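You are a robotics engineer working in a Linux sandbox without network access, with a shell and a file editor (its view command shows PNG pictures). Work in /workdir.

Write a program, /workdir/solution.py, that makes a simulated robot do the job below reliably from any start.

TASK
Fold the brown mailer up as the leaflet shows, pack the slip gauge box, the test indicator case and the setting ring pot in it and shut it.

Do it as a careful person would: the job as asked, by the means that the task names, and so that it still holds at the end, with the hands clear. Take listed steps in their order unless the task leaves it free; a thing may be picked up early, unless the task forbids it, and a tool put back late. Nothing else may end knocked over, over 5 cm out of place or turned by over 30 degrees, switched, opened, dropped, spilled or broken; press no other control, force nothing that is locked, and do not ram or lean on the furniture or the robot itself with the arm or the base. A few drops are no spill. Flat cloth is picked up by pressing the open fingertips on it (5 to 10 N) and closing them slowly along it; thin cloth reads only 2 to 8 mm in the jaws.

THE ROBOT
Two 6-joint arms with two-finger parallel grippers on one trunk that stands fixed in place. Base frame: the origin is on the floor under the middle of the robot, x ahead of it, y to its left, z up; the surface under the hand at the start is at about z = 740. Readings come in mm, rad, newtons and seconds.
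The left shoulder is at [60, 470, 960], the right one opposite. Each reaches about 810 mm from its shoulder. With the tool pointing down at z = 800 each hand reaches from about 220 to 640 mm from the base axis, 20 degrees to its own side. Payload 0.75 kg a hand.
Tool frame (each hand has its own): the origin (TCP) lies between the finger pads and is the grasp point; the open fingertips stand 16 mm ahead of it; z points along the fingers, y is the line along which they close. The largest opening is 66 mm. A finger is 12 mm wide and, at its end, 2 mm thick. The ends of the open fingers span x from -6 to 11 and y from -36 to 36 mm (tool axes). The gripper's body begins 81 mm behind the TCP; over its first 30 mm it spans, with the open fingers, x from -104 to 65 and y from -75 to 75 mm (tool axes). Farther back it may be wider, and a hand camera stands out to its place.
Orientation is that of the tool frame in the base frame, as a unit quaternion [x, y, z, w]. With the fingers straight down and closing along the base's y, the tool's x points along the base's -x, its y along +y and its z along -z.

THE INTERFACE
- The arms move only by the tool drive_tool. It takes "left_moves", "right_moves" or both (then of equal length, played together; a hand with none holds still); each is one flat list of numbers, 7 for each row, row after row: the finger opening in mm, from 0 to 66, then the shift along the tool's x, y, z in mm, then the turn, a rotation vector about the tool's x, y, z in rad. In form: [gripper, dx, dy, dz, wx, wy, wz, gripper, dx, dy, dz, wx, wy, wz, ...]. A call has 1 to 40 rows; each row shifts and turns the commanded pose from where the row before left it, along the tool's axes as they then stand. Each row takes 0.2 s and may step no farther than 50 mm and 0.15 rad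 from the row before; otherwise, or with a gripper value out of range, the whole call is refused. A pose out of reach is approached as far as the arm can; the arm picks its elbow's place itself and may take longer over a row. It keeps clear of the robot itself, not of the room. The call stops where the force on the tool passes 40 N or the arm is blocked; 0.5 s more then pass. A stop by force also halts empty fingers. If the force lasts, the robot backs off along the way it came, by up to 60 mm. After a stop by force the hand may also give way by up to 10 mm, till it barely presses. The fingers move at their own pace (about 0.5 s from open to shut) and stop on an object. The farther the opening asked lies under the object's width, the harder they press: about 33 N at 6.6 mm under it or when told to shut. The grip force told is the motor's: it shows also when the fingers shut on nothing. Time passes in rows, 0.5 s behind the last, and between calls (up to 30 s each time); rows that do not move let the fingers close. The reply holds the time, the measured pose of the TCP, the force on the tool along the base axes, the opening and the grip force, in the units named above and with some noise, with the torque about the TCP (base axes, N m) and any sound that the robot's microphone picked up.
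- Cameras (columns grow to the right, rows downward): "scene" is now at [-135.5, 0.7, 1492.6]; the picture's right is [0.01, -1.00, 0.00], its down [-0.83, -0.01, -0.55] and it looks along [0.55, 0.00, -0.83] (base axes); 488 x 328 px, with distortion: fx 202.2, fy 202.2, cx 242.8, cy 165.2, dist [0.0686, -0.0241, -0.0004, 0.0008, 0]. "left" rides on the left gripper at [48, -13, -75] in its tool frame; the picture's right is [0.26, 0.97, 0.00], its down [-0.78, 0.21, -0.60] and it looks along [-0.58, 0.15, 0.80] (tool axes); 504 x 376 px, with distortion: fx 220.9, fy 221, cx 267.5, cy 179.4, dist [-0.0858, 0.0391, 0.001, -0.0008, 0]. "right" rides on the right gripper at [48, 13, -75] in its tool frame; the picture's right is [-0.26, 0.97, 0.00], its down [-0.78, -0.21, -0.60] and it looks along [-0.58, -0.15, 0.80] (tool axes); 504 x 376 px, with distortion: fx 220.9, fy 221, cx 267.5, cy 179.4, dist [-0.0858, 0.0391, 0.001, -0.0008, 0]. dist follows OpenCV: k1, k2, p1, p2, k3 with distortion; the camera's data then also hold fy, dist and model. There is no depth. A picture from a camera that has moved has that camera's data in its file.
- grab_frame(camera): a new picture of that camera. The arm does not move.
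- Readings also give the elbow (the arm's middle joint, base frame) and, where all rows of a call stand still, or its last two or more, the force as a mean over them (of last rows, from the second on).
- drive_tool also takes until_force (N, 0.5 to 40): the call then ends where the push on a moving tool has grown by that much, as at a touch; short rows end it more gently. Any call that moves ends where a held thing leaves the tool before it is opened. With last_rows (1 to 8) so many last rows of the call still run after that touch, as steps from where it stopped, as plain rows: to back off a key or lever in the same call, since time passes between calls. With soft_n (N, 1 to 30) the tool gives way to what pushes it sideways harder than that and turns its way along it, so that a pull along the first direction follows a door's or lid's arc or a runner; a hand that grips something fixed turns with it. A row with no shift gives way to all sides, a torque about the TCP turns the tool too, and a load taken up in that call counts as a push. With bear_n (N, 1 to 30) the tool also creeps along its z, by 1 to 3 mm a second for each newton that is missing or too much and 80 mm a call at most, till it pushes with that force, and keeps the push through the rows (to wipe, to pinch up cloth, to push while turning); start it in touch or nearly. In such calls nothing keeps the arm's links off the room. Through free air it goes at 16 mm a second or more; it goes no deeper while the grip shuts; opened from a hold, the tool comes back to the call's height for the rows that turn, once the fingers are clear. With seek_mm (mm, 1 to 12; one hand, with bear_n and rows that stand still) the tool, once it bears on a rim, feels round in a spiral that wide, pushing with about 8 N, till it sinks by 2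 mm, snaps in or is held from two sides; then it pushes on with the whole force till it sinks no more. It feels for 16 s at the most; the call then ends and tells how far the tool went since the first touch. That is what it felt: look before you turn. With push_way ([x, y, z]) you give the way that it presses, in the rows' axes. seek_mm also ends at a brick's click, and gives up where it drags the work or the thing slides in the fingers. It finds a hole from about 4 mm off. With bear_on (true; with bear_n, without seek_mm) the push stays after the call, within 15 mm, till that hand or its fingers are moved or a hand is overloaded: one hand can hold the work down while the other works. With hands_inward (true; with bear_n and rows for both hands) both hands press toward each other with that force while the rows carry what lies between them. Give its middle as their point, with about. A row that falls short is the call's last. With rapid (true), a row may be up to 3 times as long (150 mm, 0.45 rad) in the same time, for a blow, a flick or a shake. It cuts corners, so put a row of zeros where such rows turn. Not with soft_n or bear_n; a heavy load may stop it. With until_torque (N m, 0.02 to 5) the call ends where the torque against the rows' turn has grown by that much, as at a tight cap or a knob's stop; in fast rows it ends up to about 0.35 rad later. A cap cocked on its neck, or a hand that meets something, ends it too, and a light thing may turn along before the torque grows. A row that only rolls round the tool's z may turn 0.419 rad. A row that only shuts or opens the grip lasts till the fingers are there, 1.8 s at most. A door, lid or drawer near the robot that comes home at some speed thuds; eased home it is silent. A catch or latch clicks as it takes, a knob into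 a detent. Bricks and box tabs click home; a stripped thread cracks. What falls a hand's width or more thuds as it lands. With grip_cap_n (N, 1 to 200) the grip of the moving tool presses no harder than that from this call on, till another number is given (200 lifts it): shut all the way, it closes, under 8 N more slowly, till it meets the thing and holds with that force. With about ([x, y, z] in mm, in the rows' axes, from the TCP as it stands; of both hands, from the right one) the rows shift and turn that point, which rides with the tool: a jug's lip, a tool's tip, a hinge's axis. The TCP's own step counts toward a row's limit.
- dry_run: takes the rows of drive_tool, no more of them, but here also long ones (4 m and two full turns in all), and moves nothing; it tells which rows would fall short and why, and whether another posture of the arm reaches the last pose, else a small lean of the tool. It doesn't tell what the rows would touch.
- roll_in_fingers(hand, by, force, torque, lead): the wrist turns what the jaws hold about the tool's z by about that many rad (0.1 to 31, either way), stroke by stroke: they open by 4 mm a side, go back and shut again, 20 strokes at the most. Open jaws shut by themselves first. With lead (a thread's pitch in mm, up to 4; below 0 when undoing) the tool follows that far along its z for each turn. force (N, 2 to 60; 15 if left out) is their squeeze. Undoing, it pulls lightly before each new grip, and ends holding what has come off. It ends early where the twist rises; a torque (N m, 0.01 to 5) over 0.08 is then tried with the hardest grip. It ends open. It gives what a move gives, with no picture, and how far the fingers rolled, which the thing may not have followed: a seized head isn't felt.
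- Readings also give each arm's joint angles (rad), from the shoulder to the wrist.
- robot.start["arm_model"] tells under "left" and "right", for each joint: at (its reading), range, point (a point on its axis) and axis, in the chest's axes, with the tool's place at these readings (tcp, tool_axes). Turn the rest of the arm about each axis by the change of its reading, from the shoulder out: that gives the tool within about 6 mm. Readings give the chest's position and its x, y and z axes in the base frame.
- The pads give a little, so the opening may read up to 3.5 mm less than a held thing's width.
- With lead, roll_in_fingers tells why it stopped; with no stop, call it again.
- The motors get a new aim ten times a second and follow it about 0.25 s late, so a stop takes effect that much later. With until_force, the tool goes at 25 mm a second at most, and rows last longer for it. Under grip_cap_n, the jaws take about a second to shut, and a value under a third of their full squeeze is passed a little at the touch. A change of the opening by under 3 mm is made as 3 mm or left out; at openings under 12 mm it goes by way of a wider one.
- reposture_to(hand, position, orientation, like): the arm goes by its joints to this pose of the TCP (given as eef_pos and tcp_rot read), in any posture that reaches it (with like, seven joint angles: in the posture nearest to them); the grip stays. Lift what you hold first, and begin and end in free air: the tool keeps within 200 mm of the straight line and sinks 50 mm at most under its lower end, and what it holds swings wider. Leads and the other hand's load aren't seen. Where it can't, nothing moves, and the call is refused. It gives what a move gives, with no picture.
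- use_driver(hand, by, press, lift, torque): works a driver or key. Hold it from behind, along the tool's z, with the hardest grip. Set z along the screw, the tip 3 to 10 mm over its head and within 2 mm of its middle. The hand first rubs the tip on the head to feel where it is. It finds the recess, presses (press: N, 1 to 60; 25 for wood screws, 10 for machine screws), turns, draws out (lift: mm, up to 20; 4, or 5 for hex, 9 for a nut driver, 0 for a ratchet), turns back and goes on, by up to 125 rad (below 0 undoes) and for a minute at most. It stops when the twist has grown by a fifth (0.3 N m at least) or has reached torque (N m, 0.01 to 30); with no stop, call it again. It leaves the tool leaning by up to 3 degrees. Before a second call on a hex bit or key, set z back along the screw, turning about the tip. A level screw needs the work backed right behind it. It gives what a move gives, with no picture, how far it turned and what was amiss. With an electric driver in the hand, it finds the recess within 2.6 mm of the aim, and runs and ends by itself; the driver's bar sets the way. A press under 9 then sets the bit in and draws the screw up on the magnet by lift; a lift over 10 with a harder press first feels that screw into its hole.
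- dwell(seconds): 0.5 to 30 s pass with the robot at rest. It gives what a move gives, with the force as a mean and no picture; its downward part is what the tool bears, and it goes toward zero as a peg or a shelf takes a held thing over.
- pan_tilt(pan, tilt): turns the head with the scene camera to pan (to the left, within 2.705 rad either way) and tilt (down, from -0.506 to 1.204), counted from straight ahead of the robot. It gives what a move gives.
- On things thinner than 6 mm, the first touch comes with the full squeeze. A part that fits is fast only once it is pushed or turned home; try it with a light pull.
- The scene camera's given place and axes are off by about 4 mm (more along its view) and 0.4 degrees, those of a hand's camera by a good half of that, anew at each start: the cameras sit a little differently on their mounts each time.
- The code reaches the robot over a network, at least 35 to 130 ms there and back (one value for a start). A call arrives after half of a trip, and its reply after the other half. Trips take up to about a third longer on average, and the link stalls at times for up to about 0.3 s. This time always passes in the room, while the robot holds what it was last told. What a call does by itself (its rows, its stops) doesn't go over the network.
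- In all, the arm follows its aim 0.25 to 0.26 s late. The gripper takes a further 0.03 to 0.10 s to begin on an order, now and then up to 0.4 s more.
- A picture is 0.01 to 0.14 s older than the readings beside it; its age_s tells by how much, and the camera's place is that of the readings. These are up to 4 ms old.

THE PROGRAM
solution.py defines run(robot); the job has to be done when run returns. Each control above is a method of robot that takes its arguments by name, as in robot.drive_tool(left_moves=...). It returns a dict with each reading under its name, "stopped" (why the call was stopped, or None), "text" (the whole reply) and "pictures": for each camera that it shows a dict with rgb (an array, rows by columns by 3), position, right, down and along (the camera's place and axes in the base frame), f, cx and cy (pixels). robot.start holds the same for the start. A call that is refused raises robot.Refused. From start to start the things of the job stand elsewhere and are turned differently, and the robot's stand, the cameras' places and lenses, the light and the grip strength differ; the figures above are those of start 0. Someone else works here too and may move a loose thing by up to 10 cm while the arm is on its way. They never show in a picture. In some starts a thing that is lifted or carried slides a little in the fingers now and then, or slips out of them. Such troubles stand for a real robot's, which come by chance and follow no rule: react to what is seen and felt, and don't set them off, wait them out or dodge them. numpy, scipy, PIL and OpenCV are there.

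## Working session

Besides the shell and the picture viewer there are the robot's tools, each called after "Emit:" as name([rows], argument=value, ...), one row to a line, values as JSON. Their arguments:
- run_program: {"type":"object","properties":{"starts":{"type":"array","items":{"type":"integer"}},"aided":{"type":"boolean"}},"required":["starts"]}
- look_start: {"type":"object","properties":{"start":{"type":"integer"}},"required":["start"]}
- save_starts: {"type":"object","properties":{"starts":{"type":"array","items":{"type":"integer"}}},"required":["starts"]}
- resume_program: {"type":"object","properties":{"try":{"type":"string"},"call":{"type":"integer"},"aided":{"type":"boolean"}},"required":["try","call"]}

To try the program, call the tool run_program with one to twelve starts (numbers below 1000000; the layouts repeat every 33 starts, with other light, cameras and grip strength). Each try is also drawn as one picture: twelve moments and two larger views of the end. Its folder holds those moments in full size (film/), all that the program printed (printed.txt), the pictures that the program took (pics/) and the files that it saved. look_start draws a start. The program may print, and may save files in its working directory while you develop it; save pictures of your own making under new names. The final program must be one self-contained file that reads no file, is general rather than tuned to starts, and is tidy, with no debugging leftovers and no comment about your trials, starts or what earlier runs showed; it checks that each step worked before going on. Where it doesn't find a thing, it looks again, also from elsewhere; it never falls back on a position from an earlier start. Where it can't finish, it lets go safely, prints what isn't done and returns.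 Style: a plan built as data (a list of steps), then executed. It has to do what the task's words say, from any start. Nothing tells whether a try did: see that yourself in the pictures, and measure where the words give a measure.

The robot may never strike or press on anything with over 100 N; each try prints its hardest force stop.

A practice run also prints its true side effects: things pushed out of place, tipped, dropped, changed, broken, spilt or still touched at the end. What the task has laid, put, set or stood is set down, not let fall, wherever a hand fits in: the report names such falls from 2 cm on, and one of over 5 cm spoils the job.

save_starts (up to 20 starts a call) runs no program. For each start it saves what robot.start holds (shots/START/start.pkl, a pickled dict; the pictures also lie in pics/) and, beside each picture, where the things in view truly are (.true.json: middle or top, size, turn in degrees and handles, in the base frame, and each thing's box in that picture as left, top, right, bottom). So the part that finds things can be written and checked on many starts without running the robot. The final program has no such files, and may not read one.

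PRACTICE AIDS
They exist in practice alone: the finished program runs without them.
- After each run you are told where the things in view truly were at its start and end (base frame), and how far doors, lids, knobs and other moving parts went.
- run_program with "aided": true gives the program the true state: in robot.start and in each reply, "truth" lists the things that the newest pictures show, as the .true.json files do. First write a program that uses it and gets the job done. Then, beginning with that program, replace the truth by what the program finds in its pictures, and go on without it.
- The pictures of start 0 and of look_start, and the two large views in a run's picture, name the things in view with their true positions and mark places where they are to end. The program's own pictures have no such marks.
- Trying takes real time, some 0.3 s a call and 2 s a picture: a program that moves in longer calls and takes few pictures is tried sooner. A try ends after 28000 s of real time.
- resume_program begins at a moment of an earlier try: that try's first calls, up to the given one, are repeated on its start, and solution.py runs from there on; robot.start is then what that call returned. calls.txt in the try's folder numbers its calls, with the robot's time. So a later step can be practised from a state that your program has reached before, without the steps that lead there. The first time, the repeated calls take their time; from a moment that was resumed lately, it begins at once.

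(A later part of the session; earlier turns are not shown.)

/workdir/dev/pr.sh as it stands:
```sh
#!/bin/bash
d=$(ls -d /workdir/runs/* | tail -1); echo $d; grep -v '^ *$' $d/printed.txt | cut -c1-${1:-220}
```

```bash
cd /workdir && ls && ls dev && cat dev/s5.py && cat dev/e25.py
```

```text
__pycache__
dev
pics
runs
shots
solution.py
start0
base.py
bot.py
cal24.py
coll.py
e1.py
e10.py
e11.py
e12.py
e13.py
e14.py
e15.py
e16.py
e17.py
e18.py
e19.py
e2.py
e20.py
e21.py
e22.py
e23.py
e24.py
e25.py
e3.py
e4.py
e5.py
e6.py
e7.py
e8.py
e9.py
fake.py
flat.py
lg.py
lib1.py
lib2.py
mk.sh
model.py
mont.py
plan.py
pq.sh
pr.sh
s1.py
s1a.py
s2.py
s3.py
s4.py
s5.py
tr.py
txt.py
def Wp(s,x,z,lean,tilt,g,f=(0,0),y=0):
    R=Ry(D(lean*s))@aim((0,0,0),90,90-tilt,0)[:3,:3]; tip=A([3,np.sign(-R[0,1]*s)*g/2,16]); return pose(R,A([s*x,y,z])-R@tip),A([s*f[0],0,f[1]]),g
def wall(b,s):
    h=HAND[s]; o=HAND[-s]; b.B=b.box(); I=np.interp
    go(b,h,aim((s*222,0,70),90+90*s,85,90*s),30); b.grab(h)
    H=aim((-35,0,4),45,68,135,s=s); go(b,o,sh(H,70*UP),0); hold(b,o,H,20); b.B=b.box()
    lift(b,h,(s*98.3,0,0),90-90*s,110.2,55,P=6,T=1.8,roll=90*s,el=(85,78),st=7,back=15); b.st('rest',h)
    def P1(a,r=98,T=1.8): return Wp(s,98.3+r*np.cos(D(a))+1.5*np.sin(D(a)),r*np.sin(D(a)),I(a,[10,90],[45,15]),0,I(a,[40,90],[0,40]),T*I(a,[15,50],[0,1])*A([-np.sin(D(a)),np.cos(D(a))]))
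    def P2(a):
        r=I(a,[0,90,135],[43,38,34]); c=A([I(a,[0,90,180],[99.8,98,90]),54.5]); d=A([-np.sin(D(a)),np.cos(D(a))])
        return Wp(s,*(c+r*d),I(a,[0,135],[15,0]),I(a,[20,110],[0,25]),I(a,[0,90],[40,56]),4*A([-d[1],d[0]]))
    M(b,h,[P1(8,135,0),P1(6,105,0)]); b.st('under',h); tip=lambda: A([3,np.sign(-now(b,h)[0,1]*s)*b.g[h]/2,16])
    for aa in ((15,25,35,45),(55,65,75),(82,90)): M(b,h,[P1(a) for a in aa]); b.st(f'a{aa[-1]}',h,tip())
    for aa in ((10,20),(30,45),(60,75),(90,),(105,),(120,),(135,)):
        M(b,h,[P2(a) for a in aa]); b.st(f'r{aa[-1]}',h,tip())
        if aa[-1] in (45,90,135): b.grab(o)
    for g,z in ((44,26),(32,22),(20,18),(10,16),(0,16)):
        M(b,h,Wp(s,94.8-g/2,z,0,25,g),settle=3); b.st(f'g{g}',h,tip()); print(b.r[h+'_gripper_force'])
    b.grab(o); M(b,h,Wp(s,94.8-15,16,0,25,30),settle=3); b.st('open',h); M(b,h,Wp(s,94.8-15,90,0,25,30,y=-25)); b.grab(h); b.st('up',h)
    M(b,o,[H,sh(H,80*UP)]); b.st('free',o)
def main(b):
    b.sync('left'); b.sync('right'); b.grab('right'); b.grab('left'); b.B = b.box(); wall(b,1)
```

```bash
cd /workdir && cat dev/base.py dev/bot.py dev/model.py
```

```text
import numpy as np, cv2, pickle, time
from scipy.spatial.transform import Rotation as Rot
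np.set_printoptions(precision=1, suppress=True, linewidth=170)
A = np.array
def unit(v):
    v = A(v, float); return v/np.linalg.norm(v)
def rotv(v): return Rot.from_rotvec(v).as_matrix()
def logr(R): return Rot.from_matrix(R).as_rotvec()
def Rx(a): return rotv([a,0,0])
def Ry(a): return rotv([0,a,0])
def Rz(a): return rotv([0,0,a])
def pose(R=None, p=(0,0,0)):
    T = np.eye(4)
    if R is not None: T[:3,:3] = R
    T[:3,3] = p; return T
def inv(T): return pose(T[:3,:3].T, -T[:3,:3].T@T[:3,3])
def app(T, P): return A(P,float)@T[:3,:3].T + T[:3,3]
def frame(z, y):
    z = unit(z); y = A(y,float); y = unit(y - z*(y@z)); return np.column_stack([np.cross(y,z), y, z])
D = np.radians
SIDE = {'left': 1, 'right': -1}
QLO = A([-3.05,-1.815,0.035,-3.05,-1.83,-3.05]); QHI = A([3.05,1.22,3.106,3.05,2.199,3.05])
def chain(hand, q):
    s = SIDE[hand]
    T1 = pose(Rz(-s*q[0]), (60, 470*s, 960))
    T2 = T1@pose(Ry(q[1]))
    T3 = T2@pose(Ry(q[2]), (59.55, 0, 300))
    T4 = T3@pose(Rz(-s*q[3]), (0,0,200))
    T5 = T4@pose(Ry(q[4]), (0,0,100))
    T6 = T5@pose(Rz(-s*q[5]), (0,0,199.7))
    return [T1,T2,T3,T4,T5,T6]
def fk(hand, q): return chain(hand,q)[-1]
def ik(hand, T, near=None):
    s = SIDE[hand]
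    w = T[:3,3] - 199.7*T[:3,2] - A([60,470*s,960])
    yaw = np.arctan2(w[1], w[0]); r = np.hypot(w[0], w[1]); d = np.hypot(r, w[2])
    a, b = np.hypot(59.55,300), 300.
    c = (d*d-a*a-b*b)/(2*a*b)
    if abs(c) > 1: return None
    e = np.arccos(c); off = np.arctan2(59.55,300)
    q2 = np.arctan2(r, w[2]) - np.arctan2(b*np.sin(e), a+b*np.cos(e)) - off
    q3 = e + off
    M = (Rz(yaw)@Ry(q2+q3)).T@T[:3,:3]
    out = []
    for sg in (1,-1):
        q5 = sg*np.arccos(np.clip(M[2,2],-1,1))
        q4 = np.arctan2(sg*M[1,2], sg*M[0,2]); q6 = np.arctan2(sg*M[2,1], -sg*M[2,0])
        out.append(A([-s*yaw, q2, q3, -s*q4, q5, -s*q6]))
    if near is None: return out[0]
    return min(out, key=lambda q: np.abs(q-near).sum())
def qof(r, hand): return np.delete(A(r[hand+'_joint angles'],float), 2)
def Tof(r, hand): return pose(Rot.from_quat(r[hand+'_tcp_rot']).as_matrix(), r[hand+'_eef_pos'])
def interp(T0, T1, t):
    return pose(T0[:3,:3]@rotv(t*logr(T0[:3,:3].T@T1[:3,:3])), T0[:3,3]+(T1[:3,3]-T0[:3,3])*t)
def look_at(hand, eye, target, up):
    """tool pose that puts the hand camera at eye looking at target; up = direction for the picture's 'down'"""
    s = SIDE[hand]
    C = pose(np.column_stack([[0.26*s,0.97,0],[-0.78,0.21*s,-0.6],[-0.58,0.15*s,0.8]]), (48,-13*s,-75))
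    u,_,vt = np.linalg.svd(C[:3,:3]); C[:3,:3] = u@vt
    return pose(frame(A(target,float)-eye, up), eye)@inv(C)
def camT(p):
    u,_,vt = np.linalg.svd(np.column_stack([p['right'],p['down'],p['along']])); return pose(u@vt, p['position'])
def project(p, Pc):
    z = np.maximum(Pc[...,2], 1e-3); x = Pc[...,0]/z; y = Pc[...,1]/z; k1,k2,p1,p2,k3 = p['dist']
    r2 = np.minimum(x*x+y*y, 4); g = 1+r2*(k1+r2*(k2+r2*k3))
    return np.stack([p['f']*(x*g+2*p1*x*y+p2*(r2+2*x*x))+p['cx'], p['fy']*(y*g+p1*(r2+2*y*y)+2*p2*x*y)+p['cy']], -1)
MASS = [0,0.79,0.32,0.41,0.11,0.85]; COM = [(0,0,0),(20,0,200),(0,0,105),(0,0,50),(0,0,45),(-15,0,-100)]
def axes(h, Ts):
    s = SIDE[h]; return A([-s*Ts[0][:3,2],Ts[1][:3,1],Ts[2][:3,1],-s*Ts[3][:3,2],Ts[4][:3,1],-s*Ts[5][:3,2]])
def grav(h,q):
    Ts = chain(h,q); ax = axes(h,Ts); mc = A([m*app(T,c) for m,T,c in zip(MASS,Ts,COM)])
    M = np.cumsum(MASS[::-1])[::-1]; S = np.cumsum(mc[::-1],0)[::-1]-M[:,None]*A([T[:3,3] for T in Ts])
    return (np.cross(S/1000,[0,0,-9.81])*ax).sum(1)
def lag(h,q,s):
    G = grav(h,q)
    return (A([1.0,0,8,0,0,1.0])+A([0,2.3,0,10,8,40])*G - s*(A([1.7,5,6.4,3.8,4,2.2])+A([0,1.1,0,0,0,0])*np.abs(G)))/1000
def give(h,q,f):
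    Ts = chain(h,q); p = app(Ts[-1],TIP); J = np.cross(axes(h,Ts),(p-A([t[:3,3] for t in Ts]))/1000)
    return A([15,3.3,3.8,10,7,40])/1000*(J@f)
TIP = A([3,0,16.])
def tool(p, z, x, tip=TIP):
    z = unit(z); R = frame(z, np.cross(z,x)); return pose(R, A(p,float)-R@tip)
def dirv(az, el): return A([np.cos(D(az))*np.cos(D(el)), np.sin(D(az))*np.cos(D(el)), -np.sin(D(el))])
def lowtip(z,x,g):
    return A([3, -g/2 if (tool([0,0,0],z,x)[:3,:3]@[0,1,0])[2] > 0 else g/2, 16.])
class Bot:
    def __init__(s, robot):
        s.robot = robot; s.r = robot.start; s.log = []; s.n = 0; s.off = OFF; s.B = B0
        s.g = {h: float(np.clip(s.r[h+'_grip_width'],0,66)) for h in SIDE}
        s.truth = {}; s.note(s.r); s.pics = []
        s.s = {h: np.zeros(6) for h in SIDE}; s.trim = {h: np.zeros(6) for h in SIDE}
        s.qd = {h: s.q(h) for h in SIDE}; s.qv = dict(s.qd); s.f = {h: np.zeros(3) for h in SIDE}; s.cmd = {h: fk(h,s.qd[h]-lag(h,s.qd[h],0)) for h in SIDE}
    def sync(s,h):
        T = s.cmd[h]; s.call('reposture_to', hand=h, position=T[:3,3].tolist(), orientation=Rot.from_matrix(T[:3,:3]).as_quat().tolist(), like=np.insert(s.q(h),2,0).tolist())
    def note(s, r):
        for t in r.get('truth') or []: s.truth[t['name'].replace('brown mailer ','')] = t
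        s.fresh = [t['name'].replace('brown mailer ','') for t in r.get('truth') or []]
    def q(s,h):
        q = qof(s.r,h); T = fk(h,q); T[:3,3] = s.r[h+'_eef_pos']; q2 = ik(h,T,q)
        return q if q2 is None or np.abs(q2-q).max()>0.006 else q2
    def T(s,h): return fk(h,s.q(h)+s.off[h])
    def goal(s,h): return fk(h,s.qd[h]+s.off[h])
    def F(s,h): return A(s.r.get(h+'_mean force', s.r[h+'_wrist_force']))
    def call(s, name, **k):
        r = getattr(s.robot, name)(**k); s.n += 1; s.note(r)
        if 'left_eef_pos' in r: s.r = r
        s.log.append((s.n, name, k, {a:b for a,b in r.items() if a!='pictures'}, {h:s.cmd[h].copy() for h in SIDE}))
        return r
    def grab(s, cam, tag=''):
        p = s.call('grab_frame', camera=cam)['pictures'][cam]
        p = dict(p, cam=cam, tag=tag, n=s.n, r={a:b for a,b in s.r.items() if a!='pictures'}, truth=dict(s.truth), fresh=s.fresh); s.pics.append(p)
        return p
    def mv(s, L=None, R=None, gl=None, gr=None, step=34., turn=0.11, settle=0, **k):
        """waypoints: T or (T, force) or (T, force, grip), in frame s.B"""
        for h,g in (('left',gl),('right',gr)):
            if g is not None: s.g[h] = g
        paths = {}
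        for h,Ws in (('left',L),('right',R)):
            if Ws is None: continue
            paths[h] = []; g = s.g[h]
            for w in (Ws if isinstance(Ws,list) else [Ws]):
                w = w if isinstance(w,tuple) else (w,(0,0,0))
                if len(w)>2: g = w[2]
                paths[h].append((s.B@w[0], s.B[:3,:3]@A(w[1],float), g))
        n = max(len(p) for p in paths.values()); rows = {h: [] for h in paths}; cur = {h: (s.goal(h),s.f[h],s.g[h]) for h in paths}; ends = {h: [] for h in paths}
        for h in paths: paths[h] += [paths[h][-1]]*(n-len(paths[h]))
        for i in range(n):
            m = 1
            for h in paths:
                d = inv(cur[h][0])@paths[h][i][0]
                m = max(m, int(np.ceil(np.linalg.norm(d[:3,3])/step-1e-6)), int(np.ceil(np.linalg.norm(logr(d[:3,:3]))/turn-1e-6)), int(np.ceil(np.linalg.norm(cur[h][1]-paths[h][i][1])/4-1e-6)))
            t = 0
            while t < 1-1e-9:
                for k2 in range(5):
                    u = min(1,t+1/m/2**k2); Q = {h: ik(h,interp(cur[h][0],paths[h][i][0],u),s.qd[h]) for h in paths}
                    for h in paths:
                        if Q[h] is None: raise RuntimeError('unreachable %s %s'%(h,interp(cur[h][0],paths[h][i][0],u)[:3,3]))
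                    if max(np.abs(Q[h]-s.off[h]-s.qd[h]).max() for h in paths) < 0.25: break
                t = u
                for h in paths:
                    f = cur[h][1]*(1-t)+paths[h][i][1]*t; s.g[h] = cur[h][2]*(1-t)+paths[h][i][2]*t; q = Q[h]-s.off[h]
                    if (q<QLO).any() or (q>QHI).any(): raise RuntimeError('limit %s %s'%(h,np.round(q,2).tolist()))
                    if abs(q[4])<0.12 and k2: print('singular',s.n,h,np.round(q,2).tolist())
                    qv = q+give(h,q,f); s.s[h] = np.clip(s.s[h]+(qv-s.qv[h])/0.002,-1,1); s.qd[h] = q; s.qv[h] = qv; s.f[h] = f
                    Tc = fk(h, qv-lag(h,q,s.s[h])+s.trim[h]); d = inv(s.cmd[h])@Tc; s.cmd[h] = Tc
                    rows[h].append([s.g[h], *d[:3,3], *logr(d[:3,:3])]); ends[h].append(Tc)
            for h in paths: cur[h] = paths[h][i]
        for h in paths:
            rows[h] += [[s.g[h],0,0,0,0,0,0]]*settle; ends[h] += [s.cmd[h]]*settle
        N = len(next(iter(rows.values())))
        for i in range(0, N, 40):
            for h in paths: s.cmd[h] = ends[h][min(i+40,N)-1]
            r = s.call('drive_tool', **{h+'_moves': [float(x) for row in rows[h][i:i+40] for x in row] for h in paths}, **k)
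            for l in r['text'].split('\n'):
                if 'out of reach' in l: raise RuntimeError(l)
            if r['stopped']:
                if 'until_force' not in k: raise RuntimeError(r['stopped'][:200])
                for h in paths: s.qv[h] = s.qd[h] = s.q(h); s.cmd[h] = fk(h,s.qd[h]); s.s[h] *= 0; s.f[h] = np.zeros(3)
                break
        return r
    def learn(s,h,gain=1.0): s.trim[h] += gain*(s.qd[h]-s.q(h))
    def ang(s): return {''.join(w[0] for w in n.split())+('t' if n=='lid' else ''): (round(t['now']) if abs(t['now'])>5 else t['now']) for n,t in s.truth.items() if 'now' in t and abs(t['now'])>0.25 and n in s.fresh}
    def now(s,n,d=0): return s.truth[n]['now'] if n in s.truth else d
    def box(s):
        t = s.truth['brown mailer']; return pose(Rz(D(t['yaw'])), [*t['centre'][:2], 740])
    def st(b, tag, h, tip=TIP):
        T = inv(b.B)@b.T(h); C = inv(b.B)@b.goal(h); t = b.truth.get('brown mailer'); Bn = inv(b.B)@b.box()
        snd = [l for l in b.r['text'].split('\n') if 'icrophone' in l or 'sound' in l or 'hear' in l or 'click' in l]
        print(f"{b.n:3d} {tag:7s} {h[0]} {app(T,tip)} e{app(T,tip)-app(C,tip)} F{b.B[:3,:3].T@b.F(h)} g{b.r[h+'_grip_width']} box{Bn[:2,3]} {np.degrees(logr(Bn[:3,:3])[2]):.0f} t{t['tilt']}", ' '.join(f'{k}={v}' for k,v in b.ang().items()), snd or '')
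    def save(s): pickle.dump(dict(log=s.log, pics=s.pics), open('log.pkl','wb'))
def run(robot):
    b = Bot(robot)
    try: main(b)
    except Exception as e: print('ERR',repr(e))
    finally:
        b.save(); print('\n'*3+' '*2500)
def hinge(p, ax, a):
    R = rotv(unit(ax)*D(a)); return pose(R, A(p,float)-R@A(p,float))
def mirror(P): return P+[(-x,y) for x,y in P[::-1] if x]
PAN = {'base': (None,None,None,mirror([(98,-56.5),(98,56.5)])),
 'fw': ('base',(0,-56.5),(-1,0),mirror([(0,-99.3),(7.4,-102.5),(10.5,-109.6),(95,-109.6),(95,-56.5)])),
 'bw': ('base',(0,56.5),(1,0),mirror([(95,56.5),(95,109.5)])),
 'lid': ('bw',(0,109.5),(1,0),mirror([(87,109.5),(87,219)])),
 'tuck': ('lid',(0,219),(1,0),mirror([(82,219),(82,246),(80.5,253),(76.5,259.5),(70.5,263.7),(63,265)]))}
for n,s in (('l',-1),('r',1)):
    m = lambda P,t=1: [(s*x,t*y) for x,y in P]
    ear = [(95,58),(146.4,62),(146.4,92),(123,105.2),(95,108)]
    PAN[n+'fe'] = ('fw',(95*s,0),(0,-s),m(ear,-1)); PAN[n+'be'] = ('bw',(95*s,0),(0,-s),m(ear))
    PAN[n+'lw'] = ('lid',(87*s,0),(0,-s),m([(87,112),(99,115.7),(106,121.4),(114,130),(122,142),(130.5,158),(130.5,197.5),(87,212)]))
    PAN[n+'ow'] = ('base',(98.3*s,0),(0,-s),m([(98.3,-54.5),(151.3,-54.5),(151.3,54.5),(98.3,54.5)]))
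    PAN[n+'wt'] = (n+'ow',(151.3*s,0),(0,-s),m([(151.3,-54),(158.2,-54),(158.2,54),(151.3,54)]))
    PAN[n+'iw'] = (n+'wt',(158.2*s,0),(0,-s),m([(158.2,-54),(208.5,-51),(208.5,-40),(211,-39),(211,-20),(208.5,-19),(208.5,19),(211,20),(211,39),(208.5,40),(208.5,51),(158.2,54)]))
def frames(ang):
    F = {}
    for n,(par,p,ax,_) in PAN.items(): F[n] = np.eye(4) if par is None else F[par]@hinge((*p,1.5),(*ax,0),ang.get(n,0))
    return F
```

```bash
cd /workdir && cat dev/lib2.py dev/plan.py; cat dev/mk.sh dev/pq.sh
```

```text
UP = A([0,0,1.]); HAND = {-1:'left',1:'right'}
def M(b,h,W,g=None,**k): return b.mv(W,None,g,None,**k) if h=='left' else b.mv(None,W,None,g,**k)
def MM(b,h,W,V,**k): return b.mv(W,V,**k) if h=='left' else b.mv(V,W,**k)
def sh(T,d): return pose(None,d)@T
def now(b,h): return inv(b.B)@b.goal(h)
def aim(p,az,el,roll=0,tip=TIP,s=1):
    """tool points along (az,el); roll 0 = camera underneath; s=-1 mirrors in x"""
    az = az if s>0 else 180-az; z = dirv(az,el); return tool([s*p[0],p[1],p[2]],z,rotv(z*D(roll*s))@dirv(az,el+90),tip)
def lower(az,el,roll,g,s=1): return A([3,-g/2*np.sign(aim((0,0,0),az,el,roll,s=s)[2,1]),16.])
def park(b,s,g=0): return aim((190,-60,170),170,65,0,s=s)
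def press(b,s,p,az=180,el=60,roll=0,f=20,up=60):
    H = aim(p,az,el,roll,s=s); M(b,HAND[s],[sh(H,up*UP),sh(H,8*UP)],0); M(b,HAND[s],[H,(H,-f*UP)],step=4); return H
def unpress(b,s,up=60):
    H = now(b,HAND[s]); M(b,HAND[s],[H,sh(H,up*UP)])
def crease_inner(b,s,top=95,P=7):
    h = HAND[s]; g = 30; o = (180,85,90); low = lower(*o,g,s)
    d = lambda a: A([s*np.cos(D(a)),0,np.sin(D(a))]); R = lambda r,a,dz=0: aim((155+r*np.cos(D(a)),0,dz+r*np.sin(D(a))),*o,low,s)
    MM(b,h,R(62,0,110),aim((20,0,110),170,58,s=-s),**{'gl' if s<0 else 'gr':g}); b.grab(h)
    H = press(b,-s,(0,0,3),170,58); b.st('hold',HAND[-s]); b.B = b.box()
    M(b,h,[R(62,0,20),R(58,0,5)],g,step=25); b.st('near',h,low); b.learn(h)
    M(b,h,[R(57,0),(R(57,0),-3*UP),(R(53.5,0),-P*d(0)-3*UP)],step=3); b.st('push',h,low)
    for aa in (range(0,31,5),range(35,61,5),range(65,top+1,5)):
        M(b,h,[(R(54,a,0.5+a/20),-P*d(a)) for a in aa]); b.st(f'a{aa[-1]}',h,low)
    M(b,h,[R(56,top,5),R(58,70,5),R(60,45,5),R(75,45,5),R(110,70)]); b.st('off',h,low); unpress(b,-s,100)
def toward(b,h,p,el,B=None):
    """pose (box frame) leaning toward the own shoulder"""
    B = b.B if B is None else B; d = B[:3,:3].T@(app(B,p)-[60,470*SIDE[h],0]); return aim(p,np.degrees(np.arctan2(d[1],d[0])),el)
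def drag2(b,G,pl,pr,f=7):
    n = 2+int(np.linalg.norm(logr((inv(b.B)@G)[:3,:3]))/0.08); Bs = [interp(b.B,G,i/n) for i in range(n+1)]; W = {}
    for h,p in (('left',pl),('right',pr)):
        p = A([*p,3.]); R0 = (b.B@aim(p,90*(1-SIDE[h])+(D(-90)-logr(b.B[:3,:3])[2])*57.3,62))[:3,:3]
        P = [app(B,p) for B in Bs]; T = [inv(b.B)@pose(R0,q-R0@TIP) for q in P]; v = [b.B[:3,:3].T@unit(q1-q0) for q0,q1 in zip(P,P[1:])]
        W[h] = ([sh(T[0],90*UP),sh(T[0],8*UP)],[T[0],(T[0],-f*UP)],[(t,-f*UP+0.45*f*u) for t,u in zip(T[1:],v)]+[(T[-1],-f*UP)],[T[-1],sh(T[-1],100*UP)])
    for i,st in enumerate((34,4,12,34)): b.mv(W['left'][i],W['right'][i],0,0,step=st); b.st(f'drag{i}','left'); b.st('','right')
    b.B = b.box()
def pry(b,h,H,az,r,top,P=6,g=30,roll=90,off=0,back=15):
    """friction lift about hinge point H; the edge lies toward azimuth az"""
    o = (az+180,85,roll); low = lower(*o,g); d = lambda a: dirv(az,-a); R = lambda r,a,dz=0: aim(A(H)+r*d(a)+dz*UP,*o,low)
    M(b,h,[R(r+9,0,20),R(r+5,0,5)],g,step=25); b.st('near',h,low); b.learn(h)
    M(b,h,[R(r+4,0),(R(r+4,0),-3*UP),(R(r,0),-P*d(0)-3*UP)],step=3); b.st('push',h,low)
    st = 5*54/r
    for aa in np.array_split(np.linspace(0,top,int(top/st)+1),3):
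        M(b,h,[(R(r,a,0.5),-P*d(a)) for a in aa]); b.st(f'a{aa[-1]:.0f}',h,low)
    M(b,h,[(R(r+min(top-a,25)*0.2,a),-P*d(a)*max(0,1-(top-a)/25)) for a in np.arange(top,back,-2*st)]+[R(r+25,back)]); b.st('off',h,low)
def spot(ang,n,u,root='base'):
    F = frames(ang); return app(inv(F[root])@F[n],[*u,0][:3])
def lift(b,h,H,az,r,top,P=6,T=2,g=30,roll=90,el=(85,85),back=20,st=6,dr=0):
    """friction lift about hinge point H; the edge lies toward azimuth az"""
    low = lower(az+180,85,roll,g); d = lambda a: dirv(az,-a); H = A(H,float)
    R = lambda r,a,dz=0: aim(H+r*d(a)+dz*UP,az+180,np.interp(a,[8,top],el),roll,low); tip = lambda: app(inv(b.B)@b.T(h),low)
    M(b,h,[R(r+9,0,20),R(r+5,0,5)],g,step=25); b.st('near',h,low); b.learn(h)
    M(b,h,[R(r+4,0),(R(r+4,0),-3*UP),(R(r,0),-P*d(0)-4*UP)],step=3); b.st('push',h,low)
    H += tip()-H-r*d(0)
    F = lambda a: -P*np.interp(a,[25,60],[1,.6])*d(a)+T*np.interp(a,[0,15,25],[0,1,.8])*d(a+90)
    M(b,h,[(R(r-dr*a/top,a),F(a)) for a in np.r_[0,st/3,np.arange(st,top+1,st)]],step=40); b.st('top',h,low)
    M(b,h,[(R(r+max(0,back+10-a)*.3,a),F(a)*np.clip((a-back-10)/20,0,1)) for a in np.arange(top-st,back-1,-st)]+[R(r+25,back)]); b.st('off',h,low)
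def jpath(b,h,T,n=8,T0=None):
    q0 = b.qd[h]+b.off[h] if T0 is None else ik(h,b.B@T0); q1 = ik(h,b.B@T)
    if q1 is None: raise RuntimeError('unreachable goal %s'%h)
    return [inv(b.B)@fk(h,q0+(q1-q0)*(i+1)/n) for i in range(n)]
def hold(b,h,H,f=18,via=()):
    M(b,h,[*via,sh(H,8*UP)],0); M(b,h,[H,(H,-f*UP)],step=4); b.st('hold',h); return H
DEBUG=0
def balls(h,q,g):
    Ts = chain(h,q); F = [(x,s*(g/2+y),z,r) for s in (-1,1) for x,y,z,r in ((3,2,10,6),(0,6,-6,11),(-2,11,-28,18),(-5,15,-58,25))]
    S = A(F+[(-5,y,-97,34) for y in (-50,-17,17,50)]+[(-72,0,-130,42),(42,0,-91,33),(0,0,-135,46),(0,0,-190,46)],float); S[:,:3] = app(Ts[5],S[:,:3])
    return np.vstack([S,[[*app(Ts[2],(0,0,z)),42] for z in (0,60,120,180,240)]])
BOUND = {n:(A(P[3]).min(0),A(P[3]).max(0)) for n,P in PAN.items()}
def room(S,Fs,other):
    c,r = S[...,:3],S[...,3]
    d = np.minimum(c[...,2]-755, np.hypot(np.maximum(c[...,0]-165,0),np.maximum(c[...,2]-850,0)))
    for n,F in Fs.items():
        u = app(F,c); lo,hi = BOUND[n]; d = np.minimum(d,np.hypot(np.linalg.norm(u[...,:2]-np.clip(u[...,:2],lo,hi),axis=-1),u[...,2]-1.5))
    d = np.minimum(d,(np.linalg.norm(c[...,None,:]-other[:,:3],axis=-1)-other[:,3]).min(-1))
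    return (d-r).min(-1)
ABBR = dict(fw='front wall',bw='back wall',lid='lid',tuck='tuck flap',**{s[0]+k:s+' '+v for s in SIDE for k,v in dict(fe='front ear',be='back ear',lw='lid wing',ow='outer wall',wt='wall top',iw='inner wall').items()})
def angles(b): return {k:b.now(n,0) for k,n in ABBR.items()}
def go(b,h,T,g=None,ang=None):
    g0 = b.g[h]; g = g0 if g is None else g; o = HAND[SIDE[h]]; other = balls(o,b.qd[o]+b.off[o],b.g[o])
    Fs = {n:inv(b.B@F) for n,F in frames(ang or angles(b)).items()}
    T0,T1 = b.goal(h),b.B@T; q0,q1 = b.qd[h]+b.off[h],ik(h,T1); best = None
    if q1 is None or (q1<QLO).any() or (q1>QHI).any(): raise RuntimeError('go: unreachable %s %s'%(h,q1))
    for up,out,mode in sorted(((u,w,m) for u in (0,40,80,130,180,240) for w in (0,90) for m in (0,1)),key=lambda x:x[0]+x[1]+70*x[2]):
        Q = [q0]
        for t in np.linspace(0,1,25)[1:]:
            s = np.clip((t-.12)/.76,0,1) if up else t; Ti = interp(T0,T1,s); shift = A([0,SIDE[h]*out*np.sin(np.pi*t),up*min(1,4*t,4-4*t)])
            if mode: R = fk(h,q0+(q1-q0)*s)[:3,:3]; Ti = pose(R,Ti[:3,3])
            q = ik(h,sh(Ti,shift),Q[-1])
            if q is None or (q<QLO).any() or (q>QHI).any() or np.abs(q-Q[-1]).max()>.5 or q[4]<.1 or q[2]<.7: break
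            Q.append(q)
        else:
            c = room(A([balls(h,q,max(g,g0)) for q in Q]),Fs,other); t = np.linspace(0,1,25)
            m = (c-np.minimum(20,np.minimum(c[0]+60*t,c[-1]+60*(1-t))-3)).min()
            if best is None or m>best[0]: best = (m,Q,(up,out,mode),c)
            if m>=0: break
    if best is None or best[0]<-8: raise RuntimeError('go: no path %s %s'%(h,best and (best[2],best[3])))
    if DEBUG: print(h,best[2],best[3],file=__import__('sys').stderr)
    W = [inv(b.B)@fk(h,q) for q in best[1][1:]]; L = sum(max(np.linalg.norm(logr(u[:3,:3].T@v[:3,:3]))/.11,np.linalg.norm(u[:3,3]-v[:3,3])/34) for u,v in zip(W,W[1:]))
    k = 3 if L<8 else 2 if L<12 else 1
    M(b,h,W[k-1::k],g)
#!/bin/bash
cd /workdir; cat dev/base.py dev/bot.py dev/model.py dev/cal24.py dev/lib2.py dev/plan.py "$@" > solution.py; python3 -m py_compile solution.py
#!/bin/bash
/workdir/dev/pr.sh | sed -E 's/ (l|r)?(low|row|lwt|rwt|lt|lbe|rbe|lfe|rfe|llw|rlw|tf|riw|liw)=-?[0-4]\.[0-9]//g; s/ +/ /g; s/\[ /[/g; s/\.([] ])/\1/g' | cut -c1-${1:-200}
```

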